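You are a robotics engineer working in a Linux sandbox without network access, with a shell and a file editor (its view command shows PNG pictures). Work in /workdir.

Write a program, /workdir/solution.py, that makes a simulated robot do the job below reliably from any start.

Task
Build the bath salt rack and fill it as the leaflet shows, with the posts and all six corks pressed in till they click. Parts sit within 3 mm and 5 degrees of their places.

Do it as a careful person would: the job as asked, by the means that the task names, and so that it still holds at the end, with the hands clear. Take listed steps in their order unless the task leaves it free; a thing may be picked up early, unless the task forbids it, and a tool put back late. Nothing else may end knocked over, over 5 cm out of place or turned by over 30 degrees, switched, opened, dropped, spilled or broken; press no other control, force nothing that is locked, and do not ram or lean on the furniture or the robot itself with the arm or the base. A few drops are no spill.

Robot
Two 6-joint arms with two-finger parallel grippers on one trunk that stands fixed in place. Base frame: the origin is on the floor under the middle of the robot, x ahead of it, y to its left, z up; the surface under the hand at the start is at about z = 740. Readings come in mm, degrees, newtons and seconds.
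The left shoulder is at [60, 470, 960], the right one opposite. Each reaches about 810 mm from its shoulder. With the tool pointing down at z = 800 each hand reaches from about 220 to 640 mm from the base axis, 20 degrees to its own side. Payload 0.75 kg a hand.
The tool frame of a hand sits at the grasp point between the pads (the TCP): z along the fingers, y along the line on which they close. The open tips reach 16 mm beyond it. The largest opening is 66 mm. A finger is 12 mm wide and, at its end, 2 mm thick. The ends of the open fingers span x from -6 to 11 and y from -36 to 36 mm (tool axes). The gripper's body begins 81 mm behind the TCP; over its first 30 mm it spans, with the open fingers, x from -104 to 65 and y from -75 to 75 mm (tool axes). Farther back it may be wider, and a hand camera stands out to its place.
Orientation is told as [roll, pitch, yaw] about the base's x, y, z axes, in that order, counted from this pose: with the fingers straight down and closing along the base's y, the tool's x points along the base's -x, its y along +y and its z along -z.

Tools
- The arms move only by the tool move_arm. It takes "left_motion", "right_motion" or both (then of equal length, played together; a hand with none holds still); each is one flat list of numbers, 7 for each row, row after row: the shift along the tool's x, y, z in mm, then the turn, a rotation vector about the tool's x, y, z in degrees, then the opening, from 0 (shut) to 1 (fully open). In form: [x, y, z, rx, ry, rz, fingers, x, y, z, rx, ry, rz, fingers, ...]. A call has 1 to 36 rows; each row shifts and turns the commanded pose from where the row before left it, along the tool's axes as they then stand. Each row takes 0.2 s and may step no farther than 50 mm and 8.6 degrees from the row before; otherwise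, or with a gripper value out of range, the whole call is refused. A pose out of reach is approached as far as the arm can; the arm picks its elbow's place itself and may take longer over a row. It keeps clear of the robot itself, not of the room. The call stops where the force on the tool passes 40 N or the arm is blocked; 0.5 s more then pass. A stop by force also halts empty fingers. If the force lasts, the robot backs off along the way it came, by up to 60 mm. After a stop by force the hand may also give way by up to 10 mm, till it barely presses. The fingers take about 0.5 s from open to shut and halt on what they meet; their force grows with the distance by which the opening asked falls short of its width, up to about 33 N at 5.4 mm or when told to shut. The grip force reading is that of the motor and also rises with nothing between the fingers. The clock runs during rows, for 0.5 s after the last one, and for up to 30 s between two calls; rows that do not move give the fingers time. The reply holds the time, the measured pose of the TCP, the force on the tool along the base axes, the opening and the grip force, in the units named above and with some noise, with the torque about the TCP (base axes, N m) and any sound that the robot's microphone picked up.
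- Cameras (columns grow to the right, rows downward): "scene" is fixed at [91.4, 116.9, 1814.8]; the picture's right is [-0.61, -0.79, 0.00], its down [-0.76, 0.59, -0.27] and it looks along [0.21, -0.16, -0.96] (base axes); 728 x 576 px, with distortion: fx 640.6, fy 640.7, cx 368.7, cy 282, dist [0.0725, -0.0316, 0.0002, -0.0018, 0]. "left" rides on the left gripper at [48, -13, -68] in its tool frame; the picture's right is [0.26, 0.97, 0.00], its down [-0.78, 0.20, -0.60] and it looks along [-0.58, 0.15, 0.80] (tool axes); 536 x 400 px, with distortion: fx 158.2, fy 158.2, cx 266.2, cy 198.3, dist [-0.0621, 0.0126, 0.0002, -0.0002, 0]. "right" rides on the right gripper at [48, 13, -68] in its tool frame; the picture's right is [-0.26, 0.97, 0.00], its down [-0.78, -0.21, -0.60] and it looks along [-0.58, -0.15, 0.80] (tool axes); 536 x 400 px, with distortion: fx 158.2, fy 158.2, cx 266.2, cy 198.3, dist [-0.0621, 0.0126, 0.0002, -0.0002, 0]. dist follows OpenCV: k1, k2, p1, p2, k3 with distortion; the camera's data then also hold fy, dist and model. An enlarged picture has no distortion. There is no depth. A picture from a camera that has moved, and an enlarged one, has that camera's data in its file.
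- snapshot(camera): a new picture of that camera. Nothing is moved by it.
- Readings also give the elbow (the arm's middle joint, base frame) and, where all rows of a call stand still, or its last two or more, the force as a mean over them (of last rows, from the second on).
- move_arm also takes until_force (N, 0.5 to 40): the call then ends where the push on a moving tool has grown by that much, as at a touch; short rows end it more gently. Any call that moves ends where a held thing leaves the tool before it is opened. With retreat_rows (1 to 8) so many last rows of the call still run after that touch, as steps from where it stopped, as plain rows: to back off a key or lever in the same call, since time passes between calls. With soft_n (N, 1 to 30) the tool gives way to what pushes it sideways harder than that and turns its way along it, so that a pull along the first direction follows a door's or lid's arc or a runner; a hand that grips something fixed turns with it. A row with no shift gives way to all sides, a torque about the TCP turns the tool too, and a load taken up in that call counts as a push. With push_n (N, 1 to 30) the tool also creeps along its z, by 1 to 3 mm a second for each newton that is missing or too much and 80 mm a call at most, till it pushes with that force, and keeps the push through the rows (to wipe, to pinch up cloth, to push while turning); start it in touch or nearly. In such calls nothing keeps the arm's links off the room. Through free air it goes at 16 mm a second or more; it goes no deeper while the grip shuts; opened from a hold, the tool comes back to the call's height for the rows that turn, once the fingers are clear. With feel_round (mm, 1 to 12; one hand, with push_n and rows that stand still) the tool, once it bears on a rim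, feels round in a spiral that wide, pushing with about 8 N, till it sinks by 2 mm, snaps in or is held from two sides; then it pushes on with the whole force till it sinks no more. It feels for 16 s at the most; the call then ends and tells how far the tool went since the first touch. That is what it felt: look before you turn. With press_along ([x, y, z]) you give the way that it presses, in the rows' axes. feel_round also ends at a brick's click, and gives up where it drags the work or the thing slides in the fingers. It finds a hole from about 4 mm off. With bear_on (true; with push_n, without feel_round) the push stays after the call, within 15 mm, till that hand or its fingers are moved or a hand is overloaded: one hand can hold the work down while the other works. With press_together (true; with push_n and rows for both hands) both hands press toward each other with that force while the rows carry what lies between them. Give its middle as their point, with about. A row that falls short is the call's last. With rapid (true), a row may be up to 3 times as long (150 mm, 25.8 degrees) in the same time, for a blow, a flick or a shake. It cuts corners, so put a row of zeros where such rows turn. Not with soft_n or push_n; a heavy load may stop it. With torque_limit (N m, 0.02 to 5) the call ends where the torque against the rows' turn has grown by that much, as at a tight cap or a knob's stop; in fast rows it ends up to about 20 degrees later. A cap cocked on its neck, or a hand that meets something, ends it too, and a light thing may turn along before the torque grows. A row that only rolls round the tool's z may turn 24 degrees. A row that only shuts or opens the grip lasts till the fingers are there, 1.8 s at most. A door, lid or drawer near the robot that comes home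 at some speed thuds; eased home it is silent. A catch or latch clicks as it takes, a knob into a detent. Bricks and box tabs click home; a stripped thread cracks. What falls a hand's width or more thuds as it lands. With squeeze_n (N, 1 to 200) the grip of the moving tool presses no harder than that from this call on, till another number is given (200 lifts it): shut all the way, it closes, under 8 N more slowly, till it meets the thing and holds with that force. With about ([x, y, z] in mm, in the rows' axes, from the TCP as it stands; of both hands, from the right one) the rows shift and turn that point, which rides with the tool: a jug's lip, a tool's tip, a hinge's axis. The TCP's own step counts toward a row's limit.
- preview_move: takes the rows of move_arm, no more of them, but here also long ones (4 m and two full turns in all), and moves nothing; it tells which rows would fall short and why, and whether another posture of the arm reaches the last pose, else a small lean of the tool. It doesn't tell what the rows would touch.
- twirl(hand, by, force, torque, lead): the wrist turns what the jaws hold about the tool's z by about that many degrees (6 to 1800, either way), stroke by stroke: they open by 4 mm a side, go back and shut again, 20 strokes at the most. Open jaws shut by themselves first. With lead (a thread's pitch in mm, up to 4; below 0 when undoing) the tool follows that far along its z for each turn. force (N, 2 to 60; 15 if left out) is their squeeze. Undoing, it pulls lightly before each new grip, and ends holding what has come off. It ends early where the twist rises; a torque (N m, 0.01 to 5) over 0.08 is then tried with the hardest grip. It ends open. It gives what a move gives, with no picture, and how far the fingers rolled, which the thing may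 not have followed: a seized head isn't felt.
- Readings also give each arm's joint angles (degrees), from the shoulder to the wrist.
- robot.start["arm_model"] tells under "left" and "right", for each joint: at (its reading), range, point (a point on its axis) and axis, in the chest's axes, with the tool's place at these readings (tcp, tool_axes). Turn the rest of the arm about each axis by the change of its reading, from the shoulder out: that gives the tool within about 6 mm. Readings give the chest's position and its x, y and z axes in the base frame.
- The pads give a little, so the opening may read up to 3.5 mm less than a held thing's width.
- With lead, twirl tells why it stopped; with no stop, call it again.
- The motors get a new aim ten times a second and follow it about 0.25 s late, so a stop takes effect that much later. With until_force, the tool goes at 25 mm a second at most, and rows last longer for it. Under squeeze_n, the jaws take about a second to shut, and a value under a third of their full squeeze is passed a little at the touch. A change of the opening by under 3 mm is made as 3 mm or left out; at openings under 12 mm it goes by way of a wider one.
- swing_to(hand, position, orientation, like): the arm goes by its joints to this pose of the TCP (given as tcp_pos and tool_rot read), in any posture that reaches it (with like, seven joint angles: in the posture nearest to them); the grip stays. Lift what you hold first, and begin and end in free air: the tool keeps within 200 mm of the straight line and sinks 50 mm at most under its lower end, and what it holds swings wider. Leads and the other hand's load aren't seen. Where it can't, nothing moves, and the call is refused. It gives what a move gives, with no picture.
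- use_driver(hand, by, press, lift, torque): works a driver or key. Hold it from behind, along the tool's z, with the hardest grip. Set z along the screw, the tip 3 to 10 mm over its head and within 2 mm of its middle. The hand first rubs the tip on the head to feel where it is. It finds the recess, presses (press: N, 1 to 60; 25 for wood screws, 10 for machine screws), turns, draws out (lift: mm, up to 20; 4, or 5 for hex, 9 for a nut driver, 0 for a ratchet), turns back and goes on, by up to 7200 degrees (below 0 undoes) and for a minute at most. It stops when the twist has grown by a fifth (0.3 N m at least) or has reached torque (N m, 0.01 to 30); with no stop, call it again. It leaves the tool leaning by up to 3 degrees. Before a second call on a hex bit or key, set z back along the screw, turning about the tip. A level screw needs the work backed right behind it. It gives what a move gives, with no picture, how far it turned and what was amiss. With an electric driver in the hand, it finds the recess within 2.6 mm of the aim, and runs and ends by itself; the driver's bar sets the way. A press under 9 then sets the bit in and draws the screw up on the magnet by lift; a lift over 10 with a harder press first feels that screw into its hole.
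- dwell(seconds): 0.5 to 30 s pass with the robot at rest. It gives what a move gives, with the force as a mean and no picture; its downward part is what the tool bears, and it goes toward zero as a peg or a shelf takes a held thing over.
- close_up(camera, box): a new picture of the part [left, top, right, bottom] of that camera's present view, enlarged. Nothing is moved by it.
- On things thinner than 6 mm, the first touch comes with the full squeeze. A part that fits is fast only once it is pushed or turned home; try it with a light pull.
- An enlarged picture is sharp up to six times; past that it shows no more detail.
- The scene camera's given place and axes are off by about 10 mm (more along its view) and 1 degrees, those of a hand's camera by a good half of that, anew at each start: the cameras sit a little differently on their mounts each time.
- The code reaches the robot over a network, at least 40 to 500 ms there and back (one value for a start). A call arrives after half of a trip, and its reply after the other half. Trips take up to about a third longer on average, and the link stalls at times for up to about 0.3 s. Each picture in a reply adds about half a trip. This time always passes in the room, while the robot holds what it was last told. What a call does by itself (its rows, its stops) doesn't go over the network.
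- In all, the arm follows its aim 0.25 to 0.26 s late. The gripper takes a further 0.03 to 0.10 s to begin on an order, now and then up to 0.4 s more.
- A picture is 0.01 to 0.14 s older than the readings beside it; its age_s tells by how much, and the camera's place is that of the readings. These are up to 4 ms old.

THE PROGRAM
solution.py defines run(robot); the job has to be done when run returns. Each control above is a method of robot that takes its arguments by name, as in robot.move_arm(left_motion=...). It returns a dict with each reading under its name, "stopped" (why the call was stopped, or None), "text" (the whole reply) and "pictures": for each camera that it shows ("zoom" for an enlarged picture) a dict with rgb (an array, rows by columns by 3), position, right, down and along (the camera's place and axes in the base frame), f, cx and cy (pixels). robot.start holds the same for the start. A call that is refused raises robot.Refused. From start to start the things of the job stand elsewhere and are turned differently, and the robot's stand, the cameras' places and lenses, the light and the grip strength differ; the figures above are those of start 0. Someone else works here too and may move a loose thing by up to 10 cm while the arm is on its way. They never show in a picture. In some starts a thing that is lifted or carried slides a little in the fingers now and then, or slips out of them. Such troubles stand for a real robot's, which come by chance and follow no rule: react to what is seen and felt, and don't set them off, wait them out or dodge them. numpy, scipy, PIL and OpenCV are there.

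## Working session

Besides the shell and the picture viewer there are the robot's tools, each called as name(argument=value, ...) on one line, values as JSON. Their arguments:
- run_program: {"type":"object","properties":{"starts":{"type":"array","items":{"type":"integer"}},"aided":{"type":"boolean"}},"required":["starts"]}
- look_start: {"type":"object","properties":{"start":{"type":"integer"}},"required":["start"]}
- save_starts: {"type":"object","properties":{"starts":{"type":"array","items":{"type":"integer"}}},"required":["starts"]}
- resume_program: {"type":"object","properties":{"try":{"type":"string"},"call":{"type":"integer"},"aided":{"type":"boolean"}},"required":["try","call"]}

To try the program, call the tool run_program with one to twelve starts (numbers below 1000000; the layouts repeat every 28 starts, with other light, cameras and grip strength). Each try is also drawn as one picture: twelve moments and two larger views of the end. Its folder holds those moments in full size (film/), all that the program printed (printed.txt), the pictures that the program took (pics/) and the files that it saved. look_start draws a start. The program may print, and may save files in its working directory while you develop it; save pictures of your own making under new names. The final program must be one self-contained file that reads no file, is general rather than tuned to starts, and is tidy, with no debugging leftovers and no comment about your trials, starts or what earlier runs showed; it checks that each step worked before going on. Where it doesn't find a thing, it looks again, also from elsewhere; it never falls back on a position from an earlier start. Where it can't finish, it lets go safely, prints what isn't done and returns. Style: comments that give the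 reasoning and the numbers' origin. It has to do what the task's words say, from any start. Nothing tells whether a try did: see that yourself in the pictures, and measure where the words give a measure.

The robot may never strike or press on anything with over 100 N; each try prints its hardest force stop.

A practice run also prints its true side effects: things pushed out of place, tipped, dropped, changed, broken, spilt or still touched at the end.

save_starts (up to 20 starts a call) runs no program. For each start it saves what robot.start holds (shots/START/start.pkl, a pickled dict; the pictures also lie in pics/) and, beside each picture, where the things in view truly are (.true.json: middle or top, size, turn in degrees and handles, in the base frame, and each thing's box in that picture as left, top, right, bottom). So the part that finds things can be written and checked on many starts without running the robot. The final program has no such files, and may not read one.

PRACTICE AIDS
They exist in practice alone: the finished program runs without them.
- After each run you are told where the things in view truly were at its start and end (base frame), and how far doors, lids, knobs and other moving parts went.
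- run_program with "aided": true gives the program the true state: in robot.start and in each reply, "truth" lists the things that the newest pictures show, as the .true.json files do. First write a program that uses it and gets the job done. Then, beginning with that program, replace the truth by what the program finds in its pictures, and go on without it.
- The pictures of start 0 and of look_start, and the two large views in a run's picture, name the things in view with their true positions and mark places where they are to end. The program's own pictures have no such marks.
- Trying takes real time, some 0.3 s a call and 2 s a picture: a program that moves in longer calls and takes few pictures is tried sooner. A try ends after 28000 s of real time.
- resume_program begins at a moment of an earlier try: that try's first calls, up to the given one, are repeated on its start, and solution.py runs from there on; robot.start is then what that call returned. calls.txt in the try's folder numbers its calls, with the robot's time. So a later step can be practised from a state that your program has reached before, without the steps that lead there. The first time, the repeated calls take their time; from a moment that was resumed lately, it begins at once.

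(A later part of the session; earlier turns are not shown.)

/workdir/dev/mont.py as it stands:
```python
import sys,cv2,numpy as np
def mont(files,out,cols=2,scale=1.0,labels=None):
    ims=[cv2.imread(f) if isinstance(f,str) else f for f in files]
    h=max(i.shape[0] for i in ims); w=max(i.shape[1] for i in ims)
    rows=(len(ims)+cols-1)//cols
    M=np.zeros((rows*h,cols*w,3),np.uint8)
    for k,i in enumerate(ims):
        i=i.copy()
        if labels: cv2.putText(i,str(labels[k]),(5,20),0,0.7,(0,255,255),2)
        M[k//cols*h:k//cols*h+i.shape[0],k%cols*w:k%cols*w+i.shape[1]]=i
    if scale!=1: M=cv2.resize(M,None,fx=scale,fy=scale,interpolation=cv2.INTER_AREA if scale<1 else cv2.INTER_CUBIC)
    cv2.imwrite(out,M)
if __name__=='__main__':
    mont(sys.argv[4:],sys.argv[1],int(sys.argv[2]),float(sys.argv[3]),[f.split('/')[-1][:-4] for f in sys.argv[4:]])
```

View /workdir/dev/m0.png

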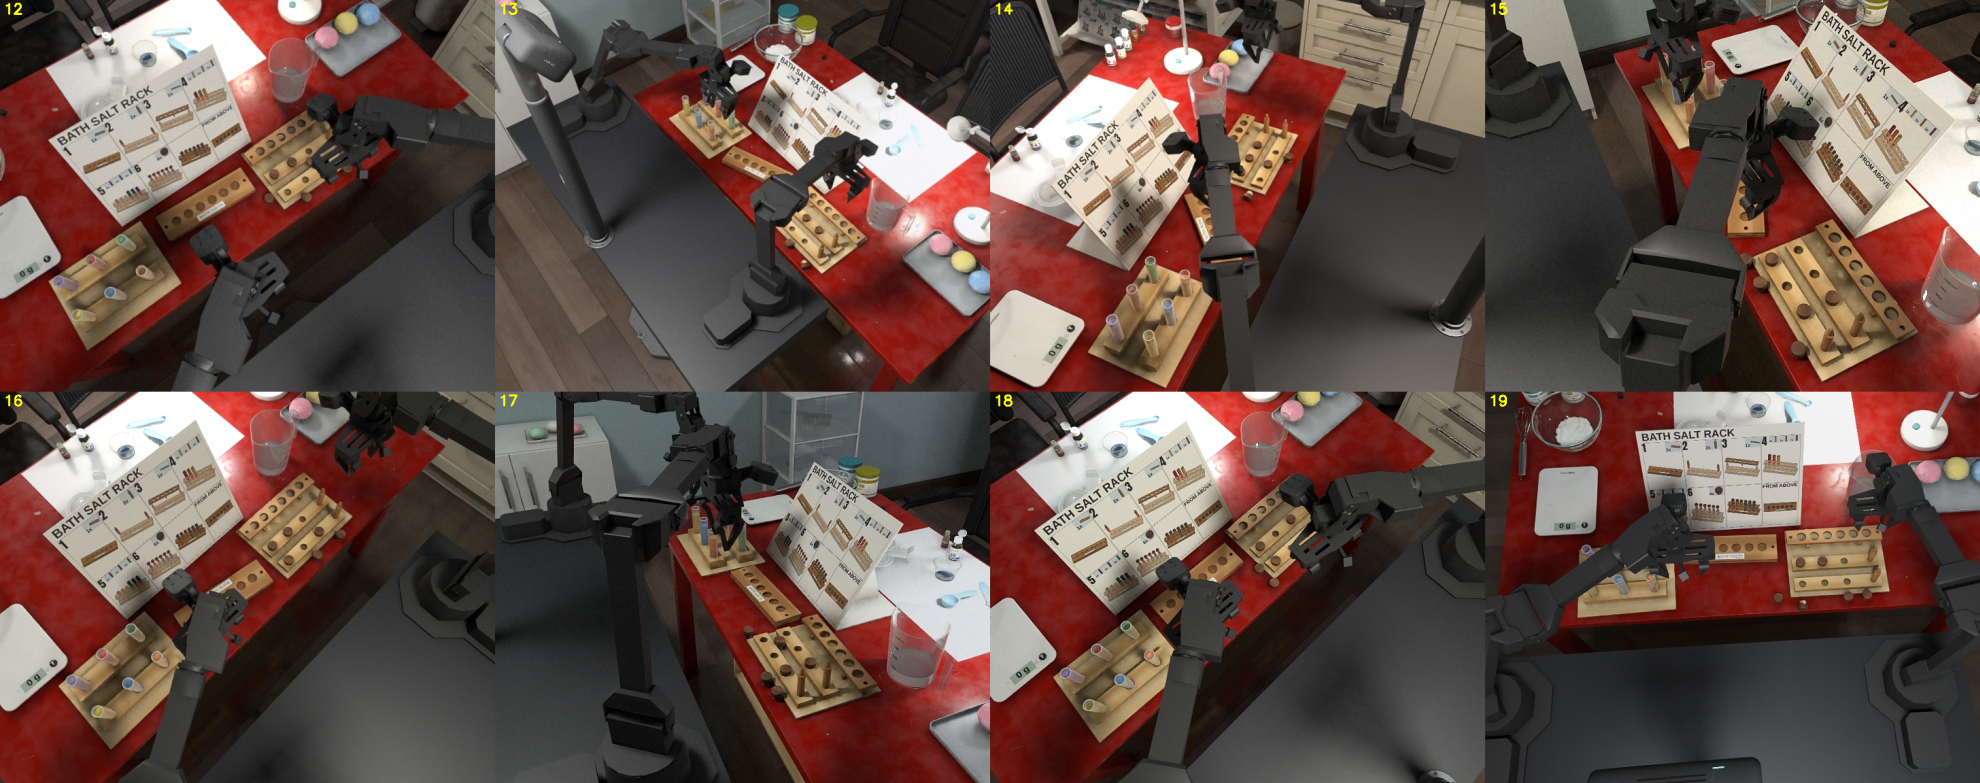

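View /workdir/dev/m1.png

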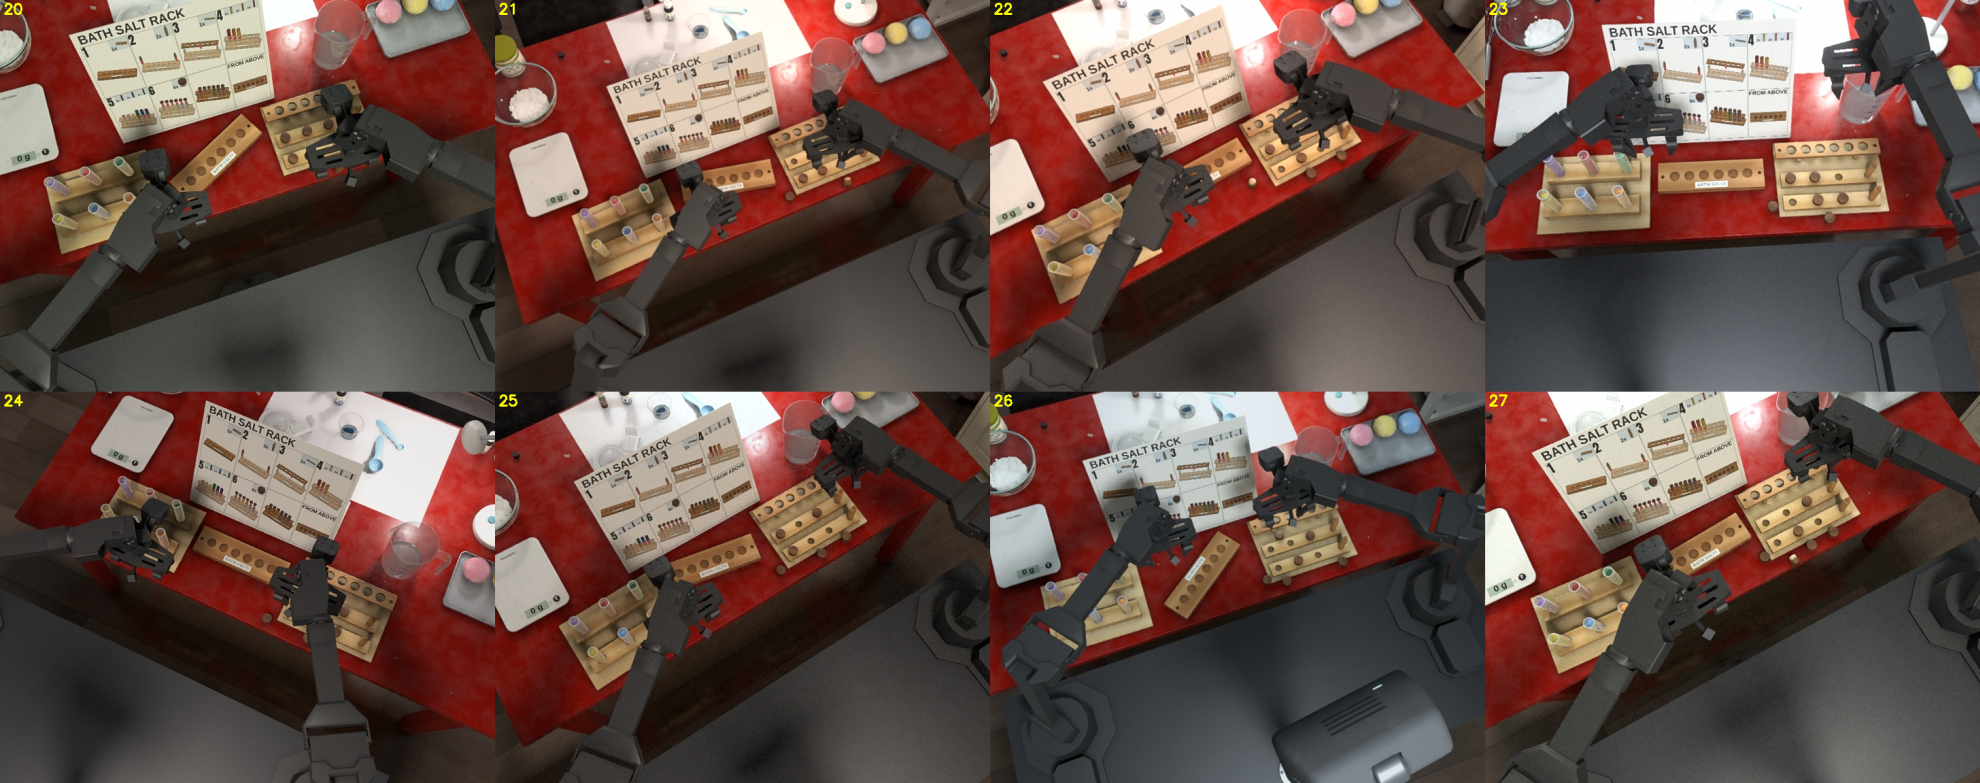

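```bash
cd /workdir; cat > solution.py <<'E'
import numpy as np
def run(robot):
    print(dir(robot))
    r=robot.move_arm(left_motion=[0,25,0,0,0,0,1]*14, right_motion=[0,-10,0,0,0,0,1]*14)
    print(r['text']); print(r.keys()); print(r['pictures'].keys())
    r=robot.snapshot(camera='scene')
    print(r['text']); print(r.keys())
    for b in ([170,20,320,130],[300,20,450,130],[170,110,320,220],[300,110,450,220],[245,215,425,300],[415,195,595,330],[60,215,260,350]):
        r=robot.close_up(camera='scene',box=b)
        print(r['text'],{k:(v if k!='rgb' else v.shape) for k,v in r['pictures']['zoom'].items()})
    r=robot.close_up(camera='right',box=[200,50,350,200])
    print(r['text'],{k:(v if k!='rgb' else v.shape) for k,v in r['pictures']['zoom'].items()})
    print(r.get('truth'))
E
```

```text
(no output)
```

run_program(starts=[23], aided=true)

```text
start 23: the program ran to its end; ended at 6 s after 10 calls; force stops 0; side effects: none; picture: runs/004_start23/film.png
truly, at the start (base frame, mm): salt rack foot middle [385.0, -111.0, 750.0], turned -90.0 degrees; rack rail middle [437.0, -405.0, 764.0], turned -90.0 degrees; salt tube middle [405.0, 172.0, 802.0], turned -90.0 degrees; salt tube middle [315.0, 92.0, 802.0], turned -90.0 degrees; salt tube middle [315.0, 252.0, 802.0], turned -90.0 degrees; salt tube middle [405.0, 92.0, 802.0], turned -90.0 degrees; salt tube middle [315.0, 172.0, 802.0], turned -90.0 degrees; salt tube middle [405.0, 252.0, 802.0], turned -90.0 degrees; rack post middle [300.0, -495.0, 792.0], turned -90.0 degrees; rack post middle [360.0, -495.0, 792.0], turned -90.0 degrees; tube cork middle [256.0, -389.0, 752.0], turned 148.0 degrees; tube cork middle [300.0, -365.0, 762.0], turned -90.0 degrees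; tube cork middle [300.0, -425.0, 762.0], turned -90.0 degrees; tube cork middle [360.0, -305.0, 762.0], turned -90.0 degrees; tube cork middle [360.0, -365.0, 762.0], turned -90.0 degrees; tube cork middle [293.0, -256.0, 752.0], turned -75.0 degrees
truly, at the end (base frame, mm): salt rack foot middle [385.0, -111.0, 750.0], turned -90.0 degrees; rack rail middle [437.0, -405.0, 764.0], turned -90.0 degrees; salt tube middle [405.0, 172.0, 802.0], turned -90.0 degrees; salt tube middle [315.0, 92.0, 802.0], turned -90.0 degrees; salt tube middle [315.0, 252.0, 802.0], turned -90.0 degrees; salt tube middle [405.0, 92.0, 802.0], turned -90.0 degrees; salt tube middle [315.0, 172.0, 802.0], turned -90.0 degrees; salt tube middle [405.0, 252.0, 802.0], turned -90.0 degrees; rack post middle [300.0, -495.0, 792.0], turned -90.0 degrees; rack post middle [360.0, -495.0, 792.0], turned -90.0 degrees; tube cork middle [256.0, -389.0, 752.0], turned 148.0 degrees; tube cork middle [300.0, -365.0, 762.0], turned -90.0 degrees; tube cork middle [300.0, -425.0, 762.0], turned -90.0 degrees; tube cork middle [360.0, -305.0, 762.0], turned -90.0 degrees; tube cork middle [360.0, -365.0, 762.0], turned -90.0 degrees; tube cork middle [293.0, -256.0, 752.0], turned -75.0 degrees
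ion': array([ 348.5, -522.5, 1144.1]), 'right': array([2.538e-01, 9.672e-01, 3.000e-04]), 'down': array([ 0.7855, -0.2063,  0.5835]), 'along': array([ 0.5644, -0.1479, -0.8122]), 'f': 392.3, 'cx': 244.1, 'cy': 391.4, 'age_s': 0.04, 'rgb': (396, 536, 3)}
[{'name': 'salt rack foot', 'centre': [385.0, -111.0, 750.0], 'size': [262.0, 76.0, 20.0], 'yaw': -90.0, 'tilt': 0, 'foot_top_z': [740.0, 759.0]}, {'name': 'rack rail', 'centre': [437.0, -405.0, 764.0], 'size': [262.0, 42.0, 10.0], 'yaw': -90.0, 'tilt': 0, 'foot_top_z': [759.0, 769.0]}, {'name': 'salt tube', 'centre': [405.0, 172.0, 802.0], 'size': [24.0, 24.0, 110.0], 'yaw': -90.0, 'tilt': 0, 'foot_top_z': [747.0, 857.0]}, {'name': 'salt tube', 'centre': [315.0, 92.0, 802.0], 'size': [24.0, 24.0, 110.0], 'yaw': -90.0, 'tilt': 0, 'foot_top_z': [747.0, 857.0]}, {'name': 'salt tube', 'centre': [315.0, 252.0, 802.0], 'size': [24.0, 24.0, 110.0], 'yaw': -90.0, 'tilt': 0, 'foot_top_z': [747.0, 857.0]}, {'name': 'salt tube', 'centre': [405.0, 92.0, 802.0], 'size': [24.0, 24.0, 110.0], 'yaw': -90.0, 'tilt': 0, 'foot_top_z': [747.0, 857.0]}, {'name': 'salt tube', 'centre': [315.0, 172.0, 802.0], 'size': [24.0, 24.0, 110.0], 'yaw': -90.0, 'tilt': 0, 'foot_top_z': [747.0, 857.0]}, {'name': 'salt tube', 'centre': [405.0, 252.0, 802.0], 'size': [24.0, 24.0, 110.0], 'yaw': -90.0, 'tilt': 0, 'foot_top_z': [747.0, 857.0]}, {'name': 'rack post', 'centre': [300.0, -495.0, 792.0], 'size': [16.0, 16.0, 84.0], 'yaw': -90.0, 'tilt': 0, 'foot_top_z': [750.0, 834.0]}, {'name': 'rack post', 'centre': [360.0, -495.0, 792.0], 'size': [16.0, 16.0, 84.0], 'yaw': -90.0, 'tilt': 0, 'foot_top_z': [750.0, 834.0]}, {'name': 'tube cork', 'centre': [256.0, -389.0, 752.0], 'size': [26.0, 26.0, 24.0], 'yaw': 148.0, 'tilt': 0, 'foot_top_z': [740.0, 764.0]}, {'name':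 'tube cork', 'centre': [300.0, -365.0, 762.0], 'size': [26.0, 26.0, 24.0], 'yaw': -90.0, 'tilt': 0, 'foot_top_z': [750.0, 774.0]}, {'name': 'tube cork', 'centre': [300.0, -425.0, 762.0], 'size': [26.0, 26.0, 24.0], 'yaw': -90.0, 'tilt': 0, 'foot_top_z': [750.0, 774.0]}, {'name': 'tube cork', 'centre': [360.0, -305.0, 762.0], 'size': [26.0, 26.0, 24.0], 'yaw': -90.0, 'tilt': 0, 'foot_top_z': [750.0, 774.0]}, {'name': 'tube cork', 'centre': [360.0, -365.0, 762.0], 'size': [26.0, 26.0, 24.0], 'yaw': -90.0, 'tilt': 0, 'foot_top_z': [750.0, 774.0]}, {'name': 'tube cork', 'centre': [293.0, -256.0, 752.0], 'size': [26.0, 26.0, 24.0], 'yaw': -75.0, 'tilt': 0, 'foot_top_z': [740.0, 764.0]}]
```

```bash
cd /workdir; ls runs/004_start23 runs/004_start23/*/; cut -c1-400 runs/004_start23/printed.txt | head -70; cat runs/004_start23/calls.txt; cd runs/004_start23/pics; python3 ../../../dev/mont.py ../../../dev/m0.png 2 1.3 $(ls *zoom*.png | head -4);  python3 ../../../dev/mont.py ../../../dev/m1.png 2 1.3 $(ls *zoom*.png | tail -4)
```

```text
runs/004_start23:
calls.txt
film
film.png
pics
printed.txt
solution.py

runs/004_start23/film/:
00_0s.png
01_0s.png
02_0s.png
03_4s.png
04_4s.png
05_4s.png
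06_4s.png
07_4s.png
08_4s.png
09_6s.png
10_6s.png
11_6s.png

runs/004_start23/pics/:
000_left.json
000_left.png
000_right.json
000_right.png
000_scene.json
000_scene.png
002_scene.json
002_scene.png
003_zoom.json
003_zoom.png
004_zoom.json
004_zoom.png
005_zoom.json
005_zoom.png
006_zoom.json
006_zoom.png
007_zoom.json
007_zoom.png
008_zoom.json
008_zoom.png
009_zoom.json
009_zoom.png
010_zoom.json
010_zoom.png
['Refused', '__class__', '__delattr__', '__dict__', '__dir__', '__doc__', '__eq__', '__firstlineno__', '__format__', '__ge__', '__getattr__', '__getattribute__', '__getstate__', '__gt__', '__hash__', '__init__', '__init_subclass__', '__le__', '__lt__', '__module__', '__ne__', '__new__', '__reduce__', '__reduce_ex__', '__repr__', '__setattr__', '__sizeof__', '__static_attributes__', '__str__', '__s
time: 3.5
left_tcp_pos: [355.3, 349.4, 978.4]
left_tool_rot: [0.4, 1.2, -0.1]
left_ft_force: [6.5, -3.0, 1.8]
left_ft_torque: [0.12, 0.16, 0.0]
left_gripper_width: 65.9
left_gripper_force: 0.0
left_joint angles: [22.2, -4.5, 0.0, 111.1, 0.1, 74.7, 22.0]
left_elbow: [93.0, 456.0, 1264.0]
right_tcp_pos: [394.0, -533.5, 1075.9]
right_tool_rot: [0.3, 0.9, 0.1]
right_ft_force: [-7.2, 0.9, -2.6]
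right_ft_torque: [-0.01, 0.1, 0.0]
right_gripper_width: 65.9
right_gripper_force: 0.0
right_joint angles: [-10.8, -3.0, 0.0, 90.6, 0.1, 93.4, -10.9]
right_elbow: [103.1, -478.1, 1263.0]
left joints allow a turn about the tool's z of: [190.0, -150.0]
right joints allow a turn about the tool's z of: [180.0, -160.0]
chest position: [-0.1, 0.0, 959.8]
chest axes: [[1.0, 0.0, 0.0], [0.0, 1.0, 0.0], [0.0, 0.0, 1.0]]
dict_keys(['stopped', 'text', 'time', 'left_tcp_pos', 'left_tool_rot', 'left_ft_force', 'left_ft_torque', 'left_gripper_width', 'left_gripper_force', 'left_joint angles', 'left_elbow', 'right_tcp_pos', 'right_tool_rot', 'right_ft_force', 'right_ft_torque', 'right_gripper_width', 'right_gripper_force', 'right_joint angles', 'right_elbow', "left joints allow a turn about the tool's z of", "right joi
dict_keys([])
taken
dict_keys(['stopped', 'text', 'taken', 'truth', 'pictures'])
4.90 times; it has an f, cx and cy of its own {'position': array([ -65.7, -145.4, 1767.9]), 'right': array([-0.0556, -0.9985,  0.    ]), 'down': array([-0.927 ,  0.0516, -0.3716]), 'along': array([ 0.371 , -0.0206, -0.9284]), 'f': 3197.0, 'cx': 963.1, 'cy': 1291.0, 'age_s': 0.025, 'rgb': (575, 728, 3)}
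4.87 times; it has an f, cx and cy of its own {'position': array([ -65.7, -145.4, 1767.9]), 'right': array([-0.0556, -0.9985,  0.    ]), 'down': array([-0.927 ,  0.0516, -0.3716]), 'along': array([ 0.371 , -0.0206, -0.9284]), 'f': 3178.0, 'cx': 332.8, 'cy': 1287.5, 'age_s': 0.016, 'rgb': (575, 728, 3)}
4.90 times; it has an f, cx and cy of its own {'position': array([ -65.7, -145.4, 1767.9]), 'right': array([-0.0556, -0.9985,  0.    ]), 'down': array([-0.927 ,  0.0516, -0.3716]), 'along': array([ 0.371 , -0.0206, -0.9284]), 'f': 3193.5, 'cx': 964.7, 'cy': 856.9, 'age_s': 0.031, 'rgb': (575, 728, 3)}
4.86 times; it has an f, cx and cy of its own {'position': array([ -65.7, -145.4, 1767.9]), 'right': array([-0.0556, -0.9985,  0.    ]), 'down': array([-0.927 ,  0.0516, -0.3716]), 'along': array([ 0.371 , -0.0206, -0.9284]), 'f': 3169.4, 'cx': 333.1, 'cy': 853.5, 'age_s': 0.042, 'rgb': (575, 728, 3)}
4.06 times; it has an f, cx and cy of its own {'position': array([ -65.7, -145.4, 1767.9]), 'right': array([-0.0556, -0.9985,  0.    ]), 'down': array([-0.927 ,  0.0516, -0.3716]), 'along': array([ 0.371 , -0.0206, -0.9284]), 'f': 2644.7, 'cx': 499.7, 'cy': 386.5, 'age_s': 0.037, 'rgb': (575, 728, 3)}
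4.08 times; it has an f, cx and cy of its own {'position': array([ -65.7, -145.4, 1767.9]), 'right': array([-0.0556, -0.9985,  0.    ]), 'down': array([-0.927 ,  0.0516, -0.3716]), 'along': array([ 0.371 , -0.0206, -0.9284]), 'f': 2657.8, 'cx': -188.6, 'cy': 366.6, 'age_s': 0.028, 'rgb': (575, 728, 3)}
3.73 times; it has an f, cx and cy of its own {'position': array([ -65.7, -145.4, 1767.9]), 'right': array([-0.0556, -0.9985,  0.    ]), 'down': array([-0.927 ,  0.0516, -0.3716]), 'along': array([ 0.371 , -0.0206, -0.9284]), 'f': 2430.4, 'cx': 1131.5, 'cy': 285.4, 'age_s': 0.029, 'rgb': (575, 728, 3)}
2.48 times; it has an f, cx and cy of its own {'position': array([ 348.5, -522.5, 1144.1]), 'right': array([2.538e-01, 9.672e-01, 3.000e-04]), 'down': array([ 0.7855, -0.2063,  0.5835]), 'along': array([ 0.5644, -0.1479, -0.8122]), 'f': 392.3, 'cx': 244.1, 'cy': 391.4, 'age_s': 0.04, 'rgb': (396, 536, 3)}
[{'name': 'salt rack foot', 'centre': [385.0, -111.0, 750.0], 'size': [262.0, 76.0, 20.0], 'yaw': -90.0, 'tilt': 0, 'foot_top_z': [740.0, 759.0]}, {'name': 'rack rail', 'centre': [437.0, -405.0, 764.0], 'size': [262.0, 42.0, 10.0], 'yaw': -90.0, 'tilt': 0, 'foot_top_z': [759.0, 769.0]}, {'name': 'salt tube', 'centre': [405.0, 172.0, 802.0], 'size': [24.0, 24.0, 110.0], 'yaw': -90.0, 'tilt': 0, 'fo
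1 3.5 s move_arm
2 3.7 s snapshot
3 4.0 s close_up
4 4.3 s close_up
5 4.6 s close_up
6 4.9 s close_up
7 5.1 s close_up
8 5.4 s close_up
9 5.7 s close_up
10 6.0 s close_up
```

View /workdir/dev/m0.png

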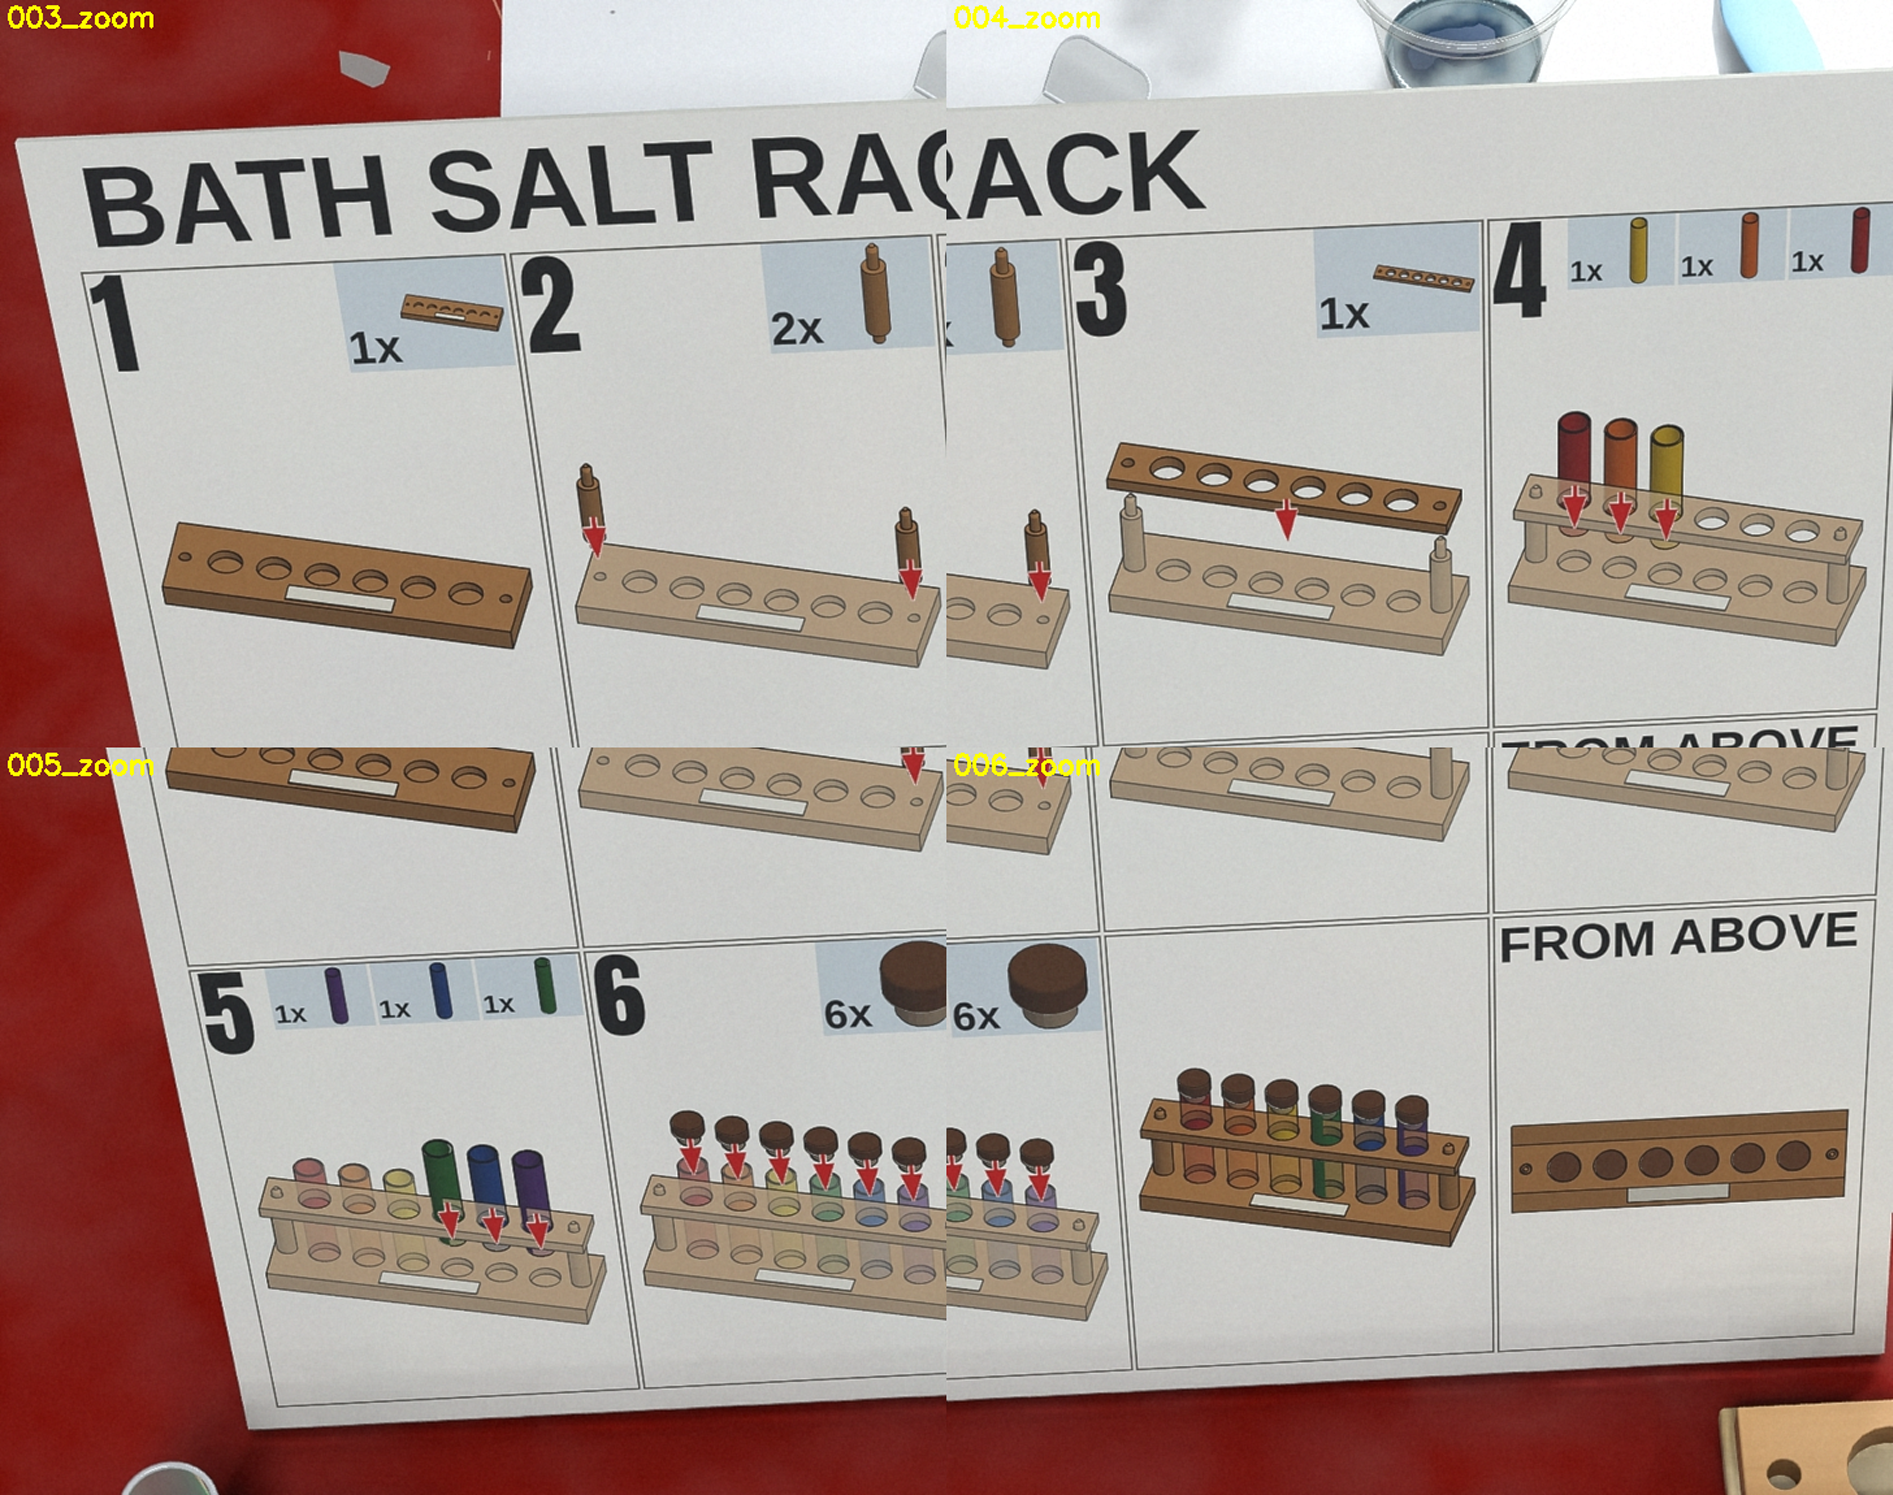

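View /workdir/dev/m1.png

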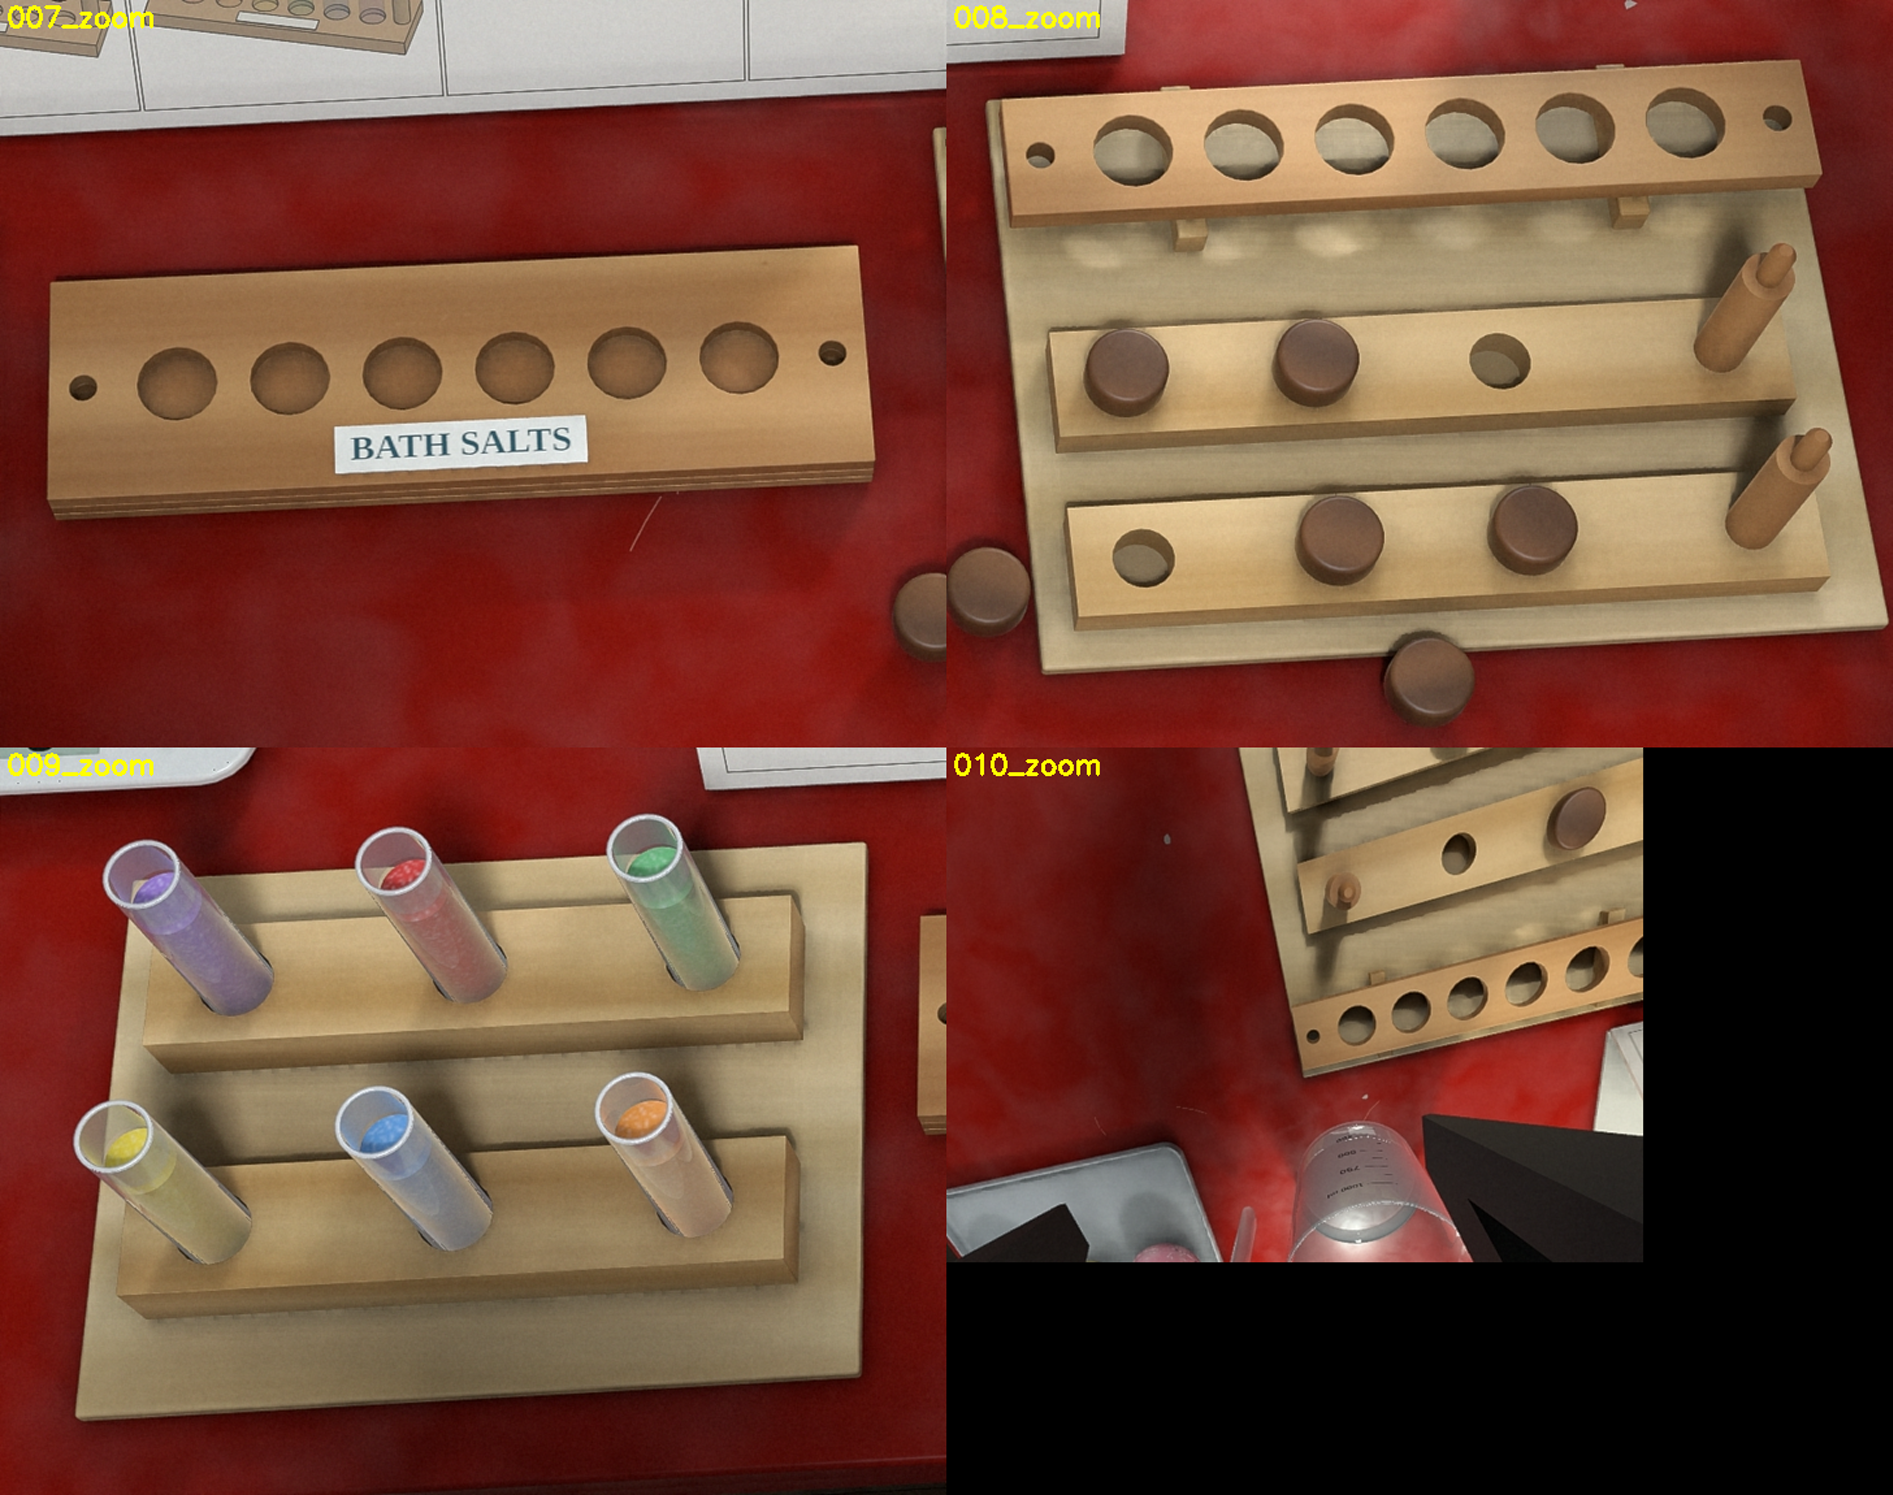

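View /workdir/runs/004_start23/film.png

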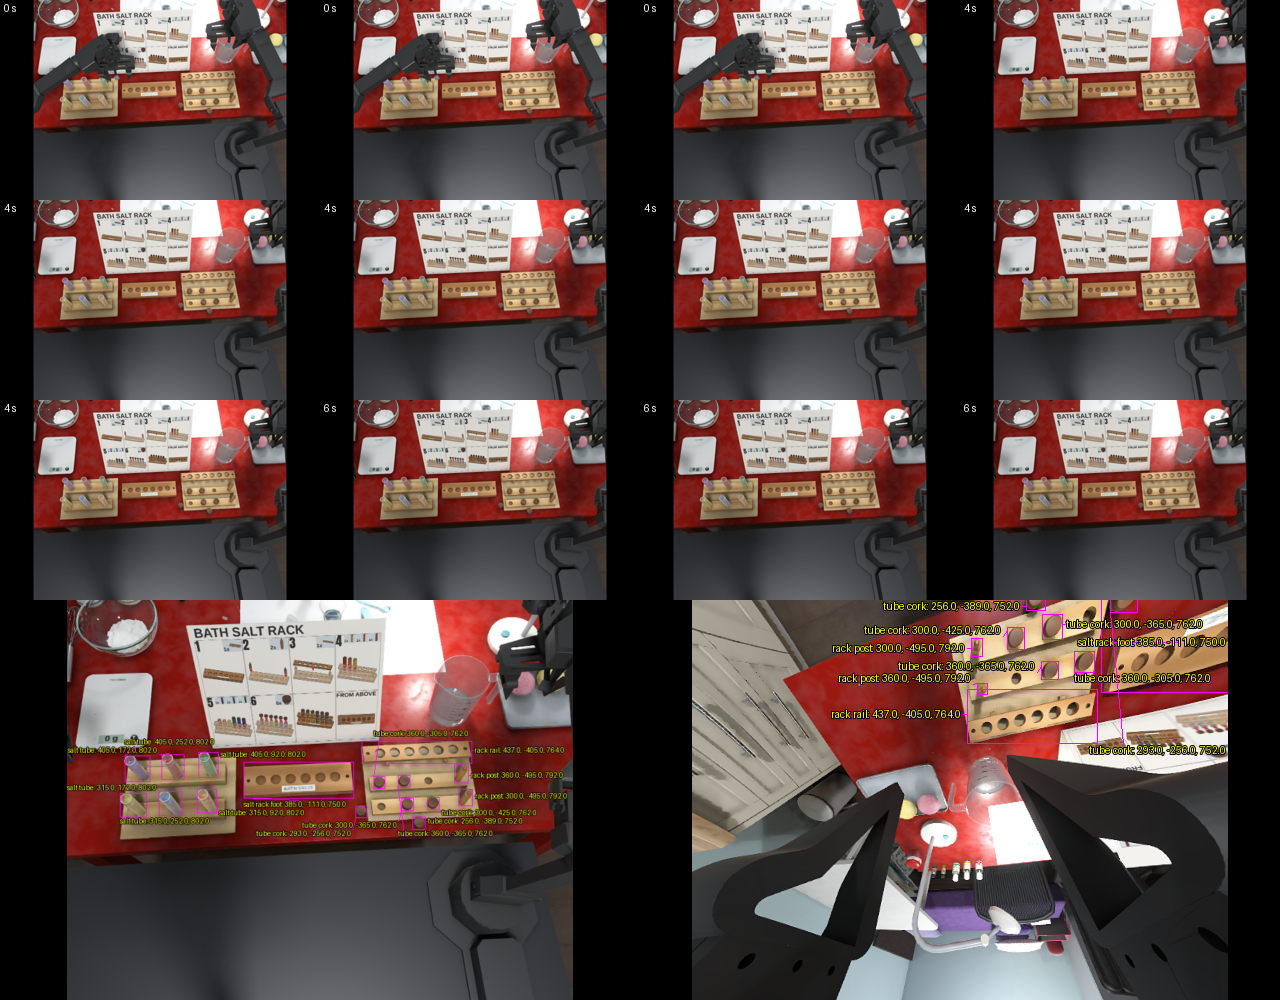

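```bash
cd /workdir; mkdir -p src exp
cat > dev/lib0.py <<'E'
import numpy as np, pickle
from scipy.spatial.transform import Rotation as Rot
R0=np.diag([-1.,1,-1])
def rot(v): return Rot.from_rotvec(np.asarray(v,float)).as_matrix()
def rvec(R): return Rot.from_matrix(R).as_rotvec()
def T_(R=np.eye(3),p=(0,0,0)):
    T=np.eye(4);T[:3,:3]=R;T[:3,3]=p;return T
def inv(T): return T_(T[:3,:3].T,-T[:3,:3].T@T[:3,3])
def rpy(a): return Rot.from_euler('xyz',a,degrees=True).as_matrix()@R0
def tool(p,az=0,tilt=0,spin=0):
    return T_(rot([0,0,np.radians(az)])@rot([0,-np.radians(tilt),0])@R0@rot([0,0,np.radians(spin)]),p)
class Arm:
    def __init__(s,robot,side):
        s.robot=robot;s.side=side;s.take(robot.start);s.cmd=s.T.copy();s.g=1.
    def take(s,r):
        s.r=r;s.T=T_(rpy(r[s.side+'_tool_rot']),r[s.side+'_tcp_pos']);s.q=np.array(r[s.side+'_joint angles']);s.F=np.array(r[s.side+'_ft_force'])
    def rows(s,T,mm=30,deg=7,g=None):
        if g is not None:s.g=g
        A=s.cmd;d=T[:3,3]-A[:3,3];w=rvec(A[:3,:3].T@T[:3,:3])
        n=int(max(1,np.ceil(np.linalg.norm(d)/mm),np.ceil(np.degrees(np.linalg.norm(w))/deg)))
        out=[]
        for i in range(n):
            R=A[:3,:3]@rot(w*i/n)
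            out.append(list(R.T@d/n)+list(np.degrees(w/n))+[s.g])
        s.cmd=T.copy()
        return out
    def play(s,rows,**k):
        for i in range(0,len(rows),36):
            r=s.robot.move_arm(**{s.side+'_motion':[float(x) for row in rows[i:i+36] for x in row]},**k)
            s.take(r)
            if r['stopped']: print('STOP',r['stopped']);break
        return r
    def go(s,T,mm=30,deg=7,g=None,**k): return s.play(s.rows(T,mm,deg,g),**k)
    def err(s,T=None):
        T=s.cmd if T is None else T
        return np.r_[s.T[:3,3]-T[:3,3],np.degrees(rvec(s.T[:3,:3]@T[:3,:3].T))].round(1)
E
cat > exp/e1.py <<'E'
def run(robot):
    L,R=Arm(robot,'left'),Arm(robot,'right')
    tr=robot.start['truth']
    foot=np.array([t for t in tr if t['name']=='salt rack foot'][0]['centre'])
    log=[]
    def shot(a):
        r=robot.snapshot(camera=a.side)
        log.append(dict(side=a.side,T=a.T.copy(),cmd=a.cmd.copy(),q=a.q,F=a.F,pic=r['pictures'][a.side],truth=r['truth']))
        print(a.side,a.err(),a.q,a.F)
    L.go(tool([300,400,1000]))
    for a,sg in ((R,1),(L,-1)):
        a.go(tool([foot[0]-60,foot[1]-sg*100,980],sg*40,20))
        for dx,dy,z,az,tilt in [(-30,-100,900,0,0),(-30,-100,900,45,10),(-30,-100,900,80,10),(0,-60,850,45,25),(0,0,850,45,35),(0,40,850,55,45),(0,0,850,45,35),(0,-60,850,45,25),(-40,-60,850,10,25),(-30,-100,900,45,10)]:
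            a.go(tool([foot[0]+dx,foot[1]+sg*dy,z],sg*az,tilt))
            shot(a)
        if a is R:
            for x,y,z,az in [(-20,-300,900,0),(-20,-300,850,60),(-60,-380,900,-30),(-20,-300,900,0)]:
                a.go(tool([foot[0]+x,foot[1]+y,z],az,0)); shot(a)
            # small steps: hysteresis
            for ax in range(3):
                T0=a.cmd.copy();o=[]
                for d in [1,2,3,4,6,8,6,4,3,2,1,0,-2,-4,0]:
                    T=T0.copy();T[ax,3]+=d;a.go(T);o.append((d,*(a.T[:3,3]-T0[:3,3]).round(1).tolist()))
                print(ax,o)
        a.go(tool([foot[0]-60,foot[1]-sg*100,980],sg*40,20))
        a.go(tool([300,-sg*450,1000]))
    pickle.dump(log,open('log.pkl','wb'))
E
cat dev/lib0.py exp/e1.py > solution.py
```

```text
(no output)
```

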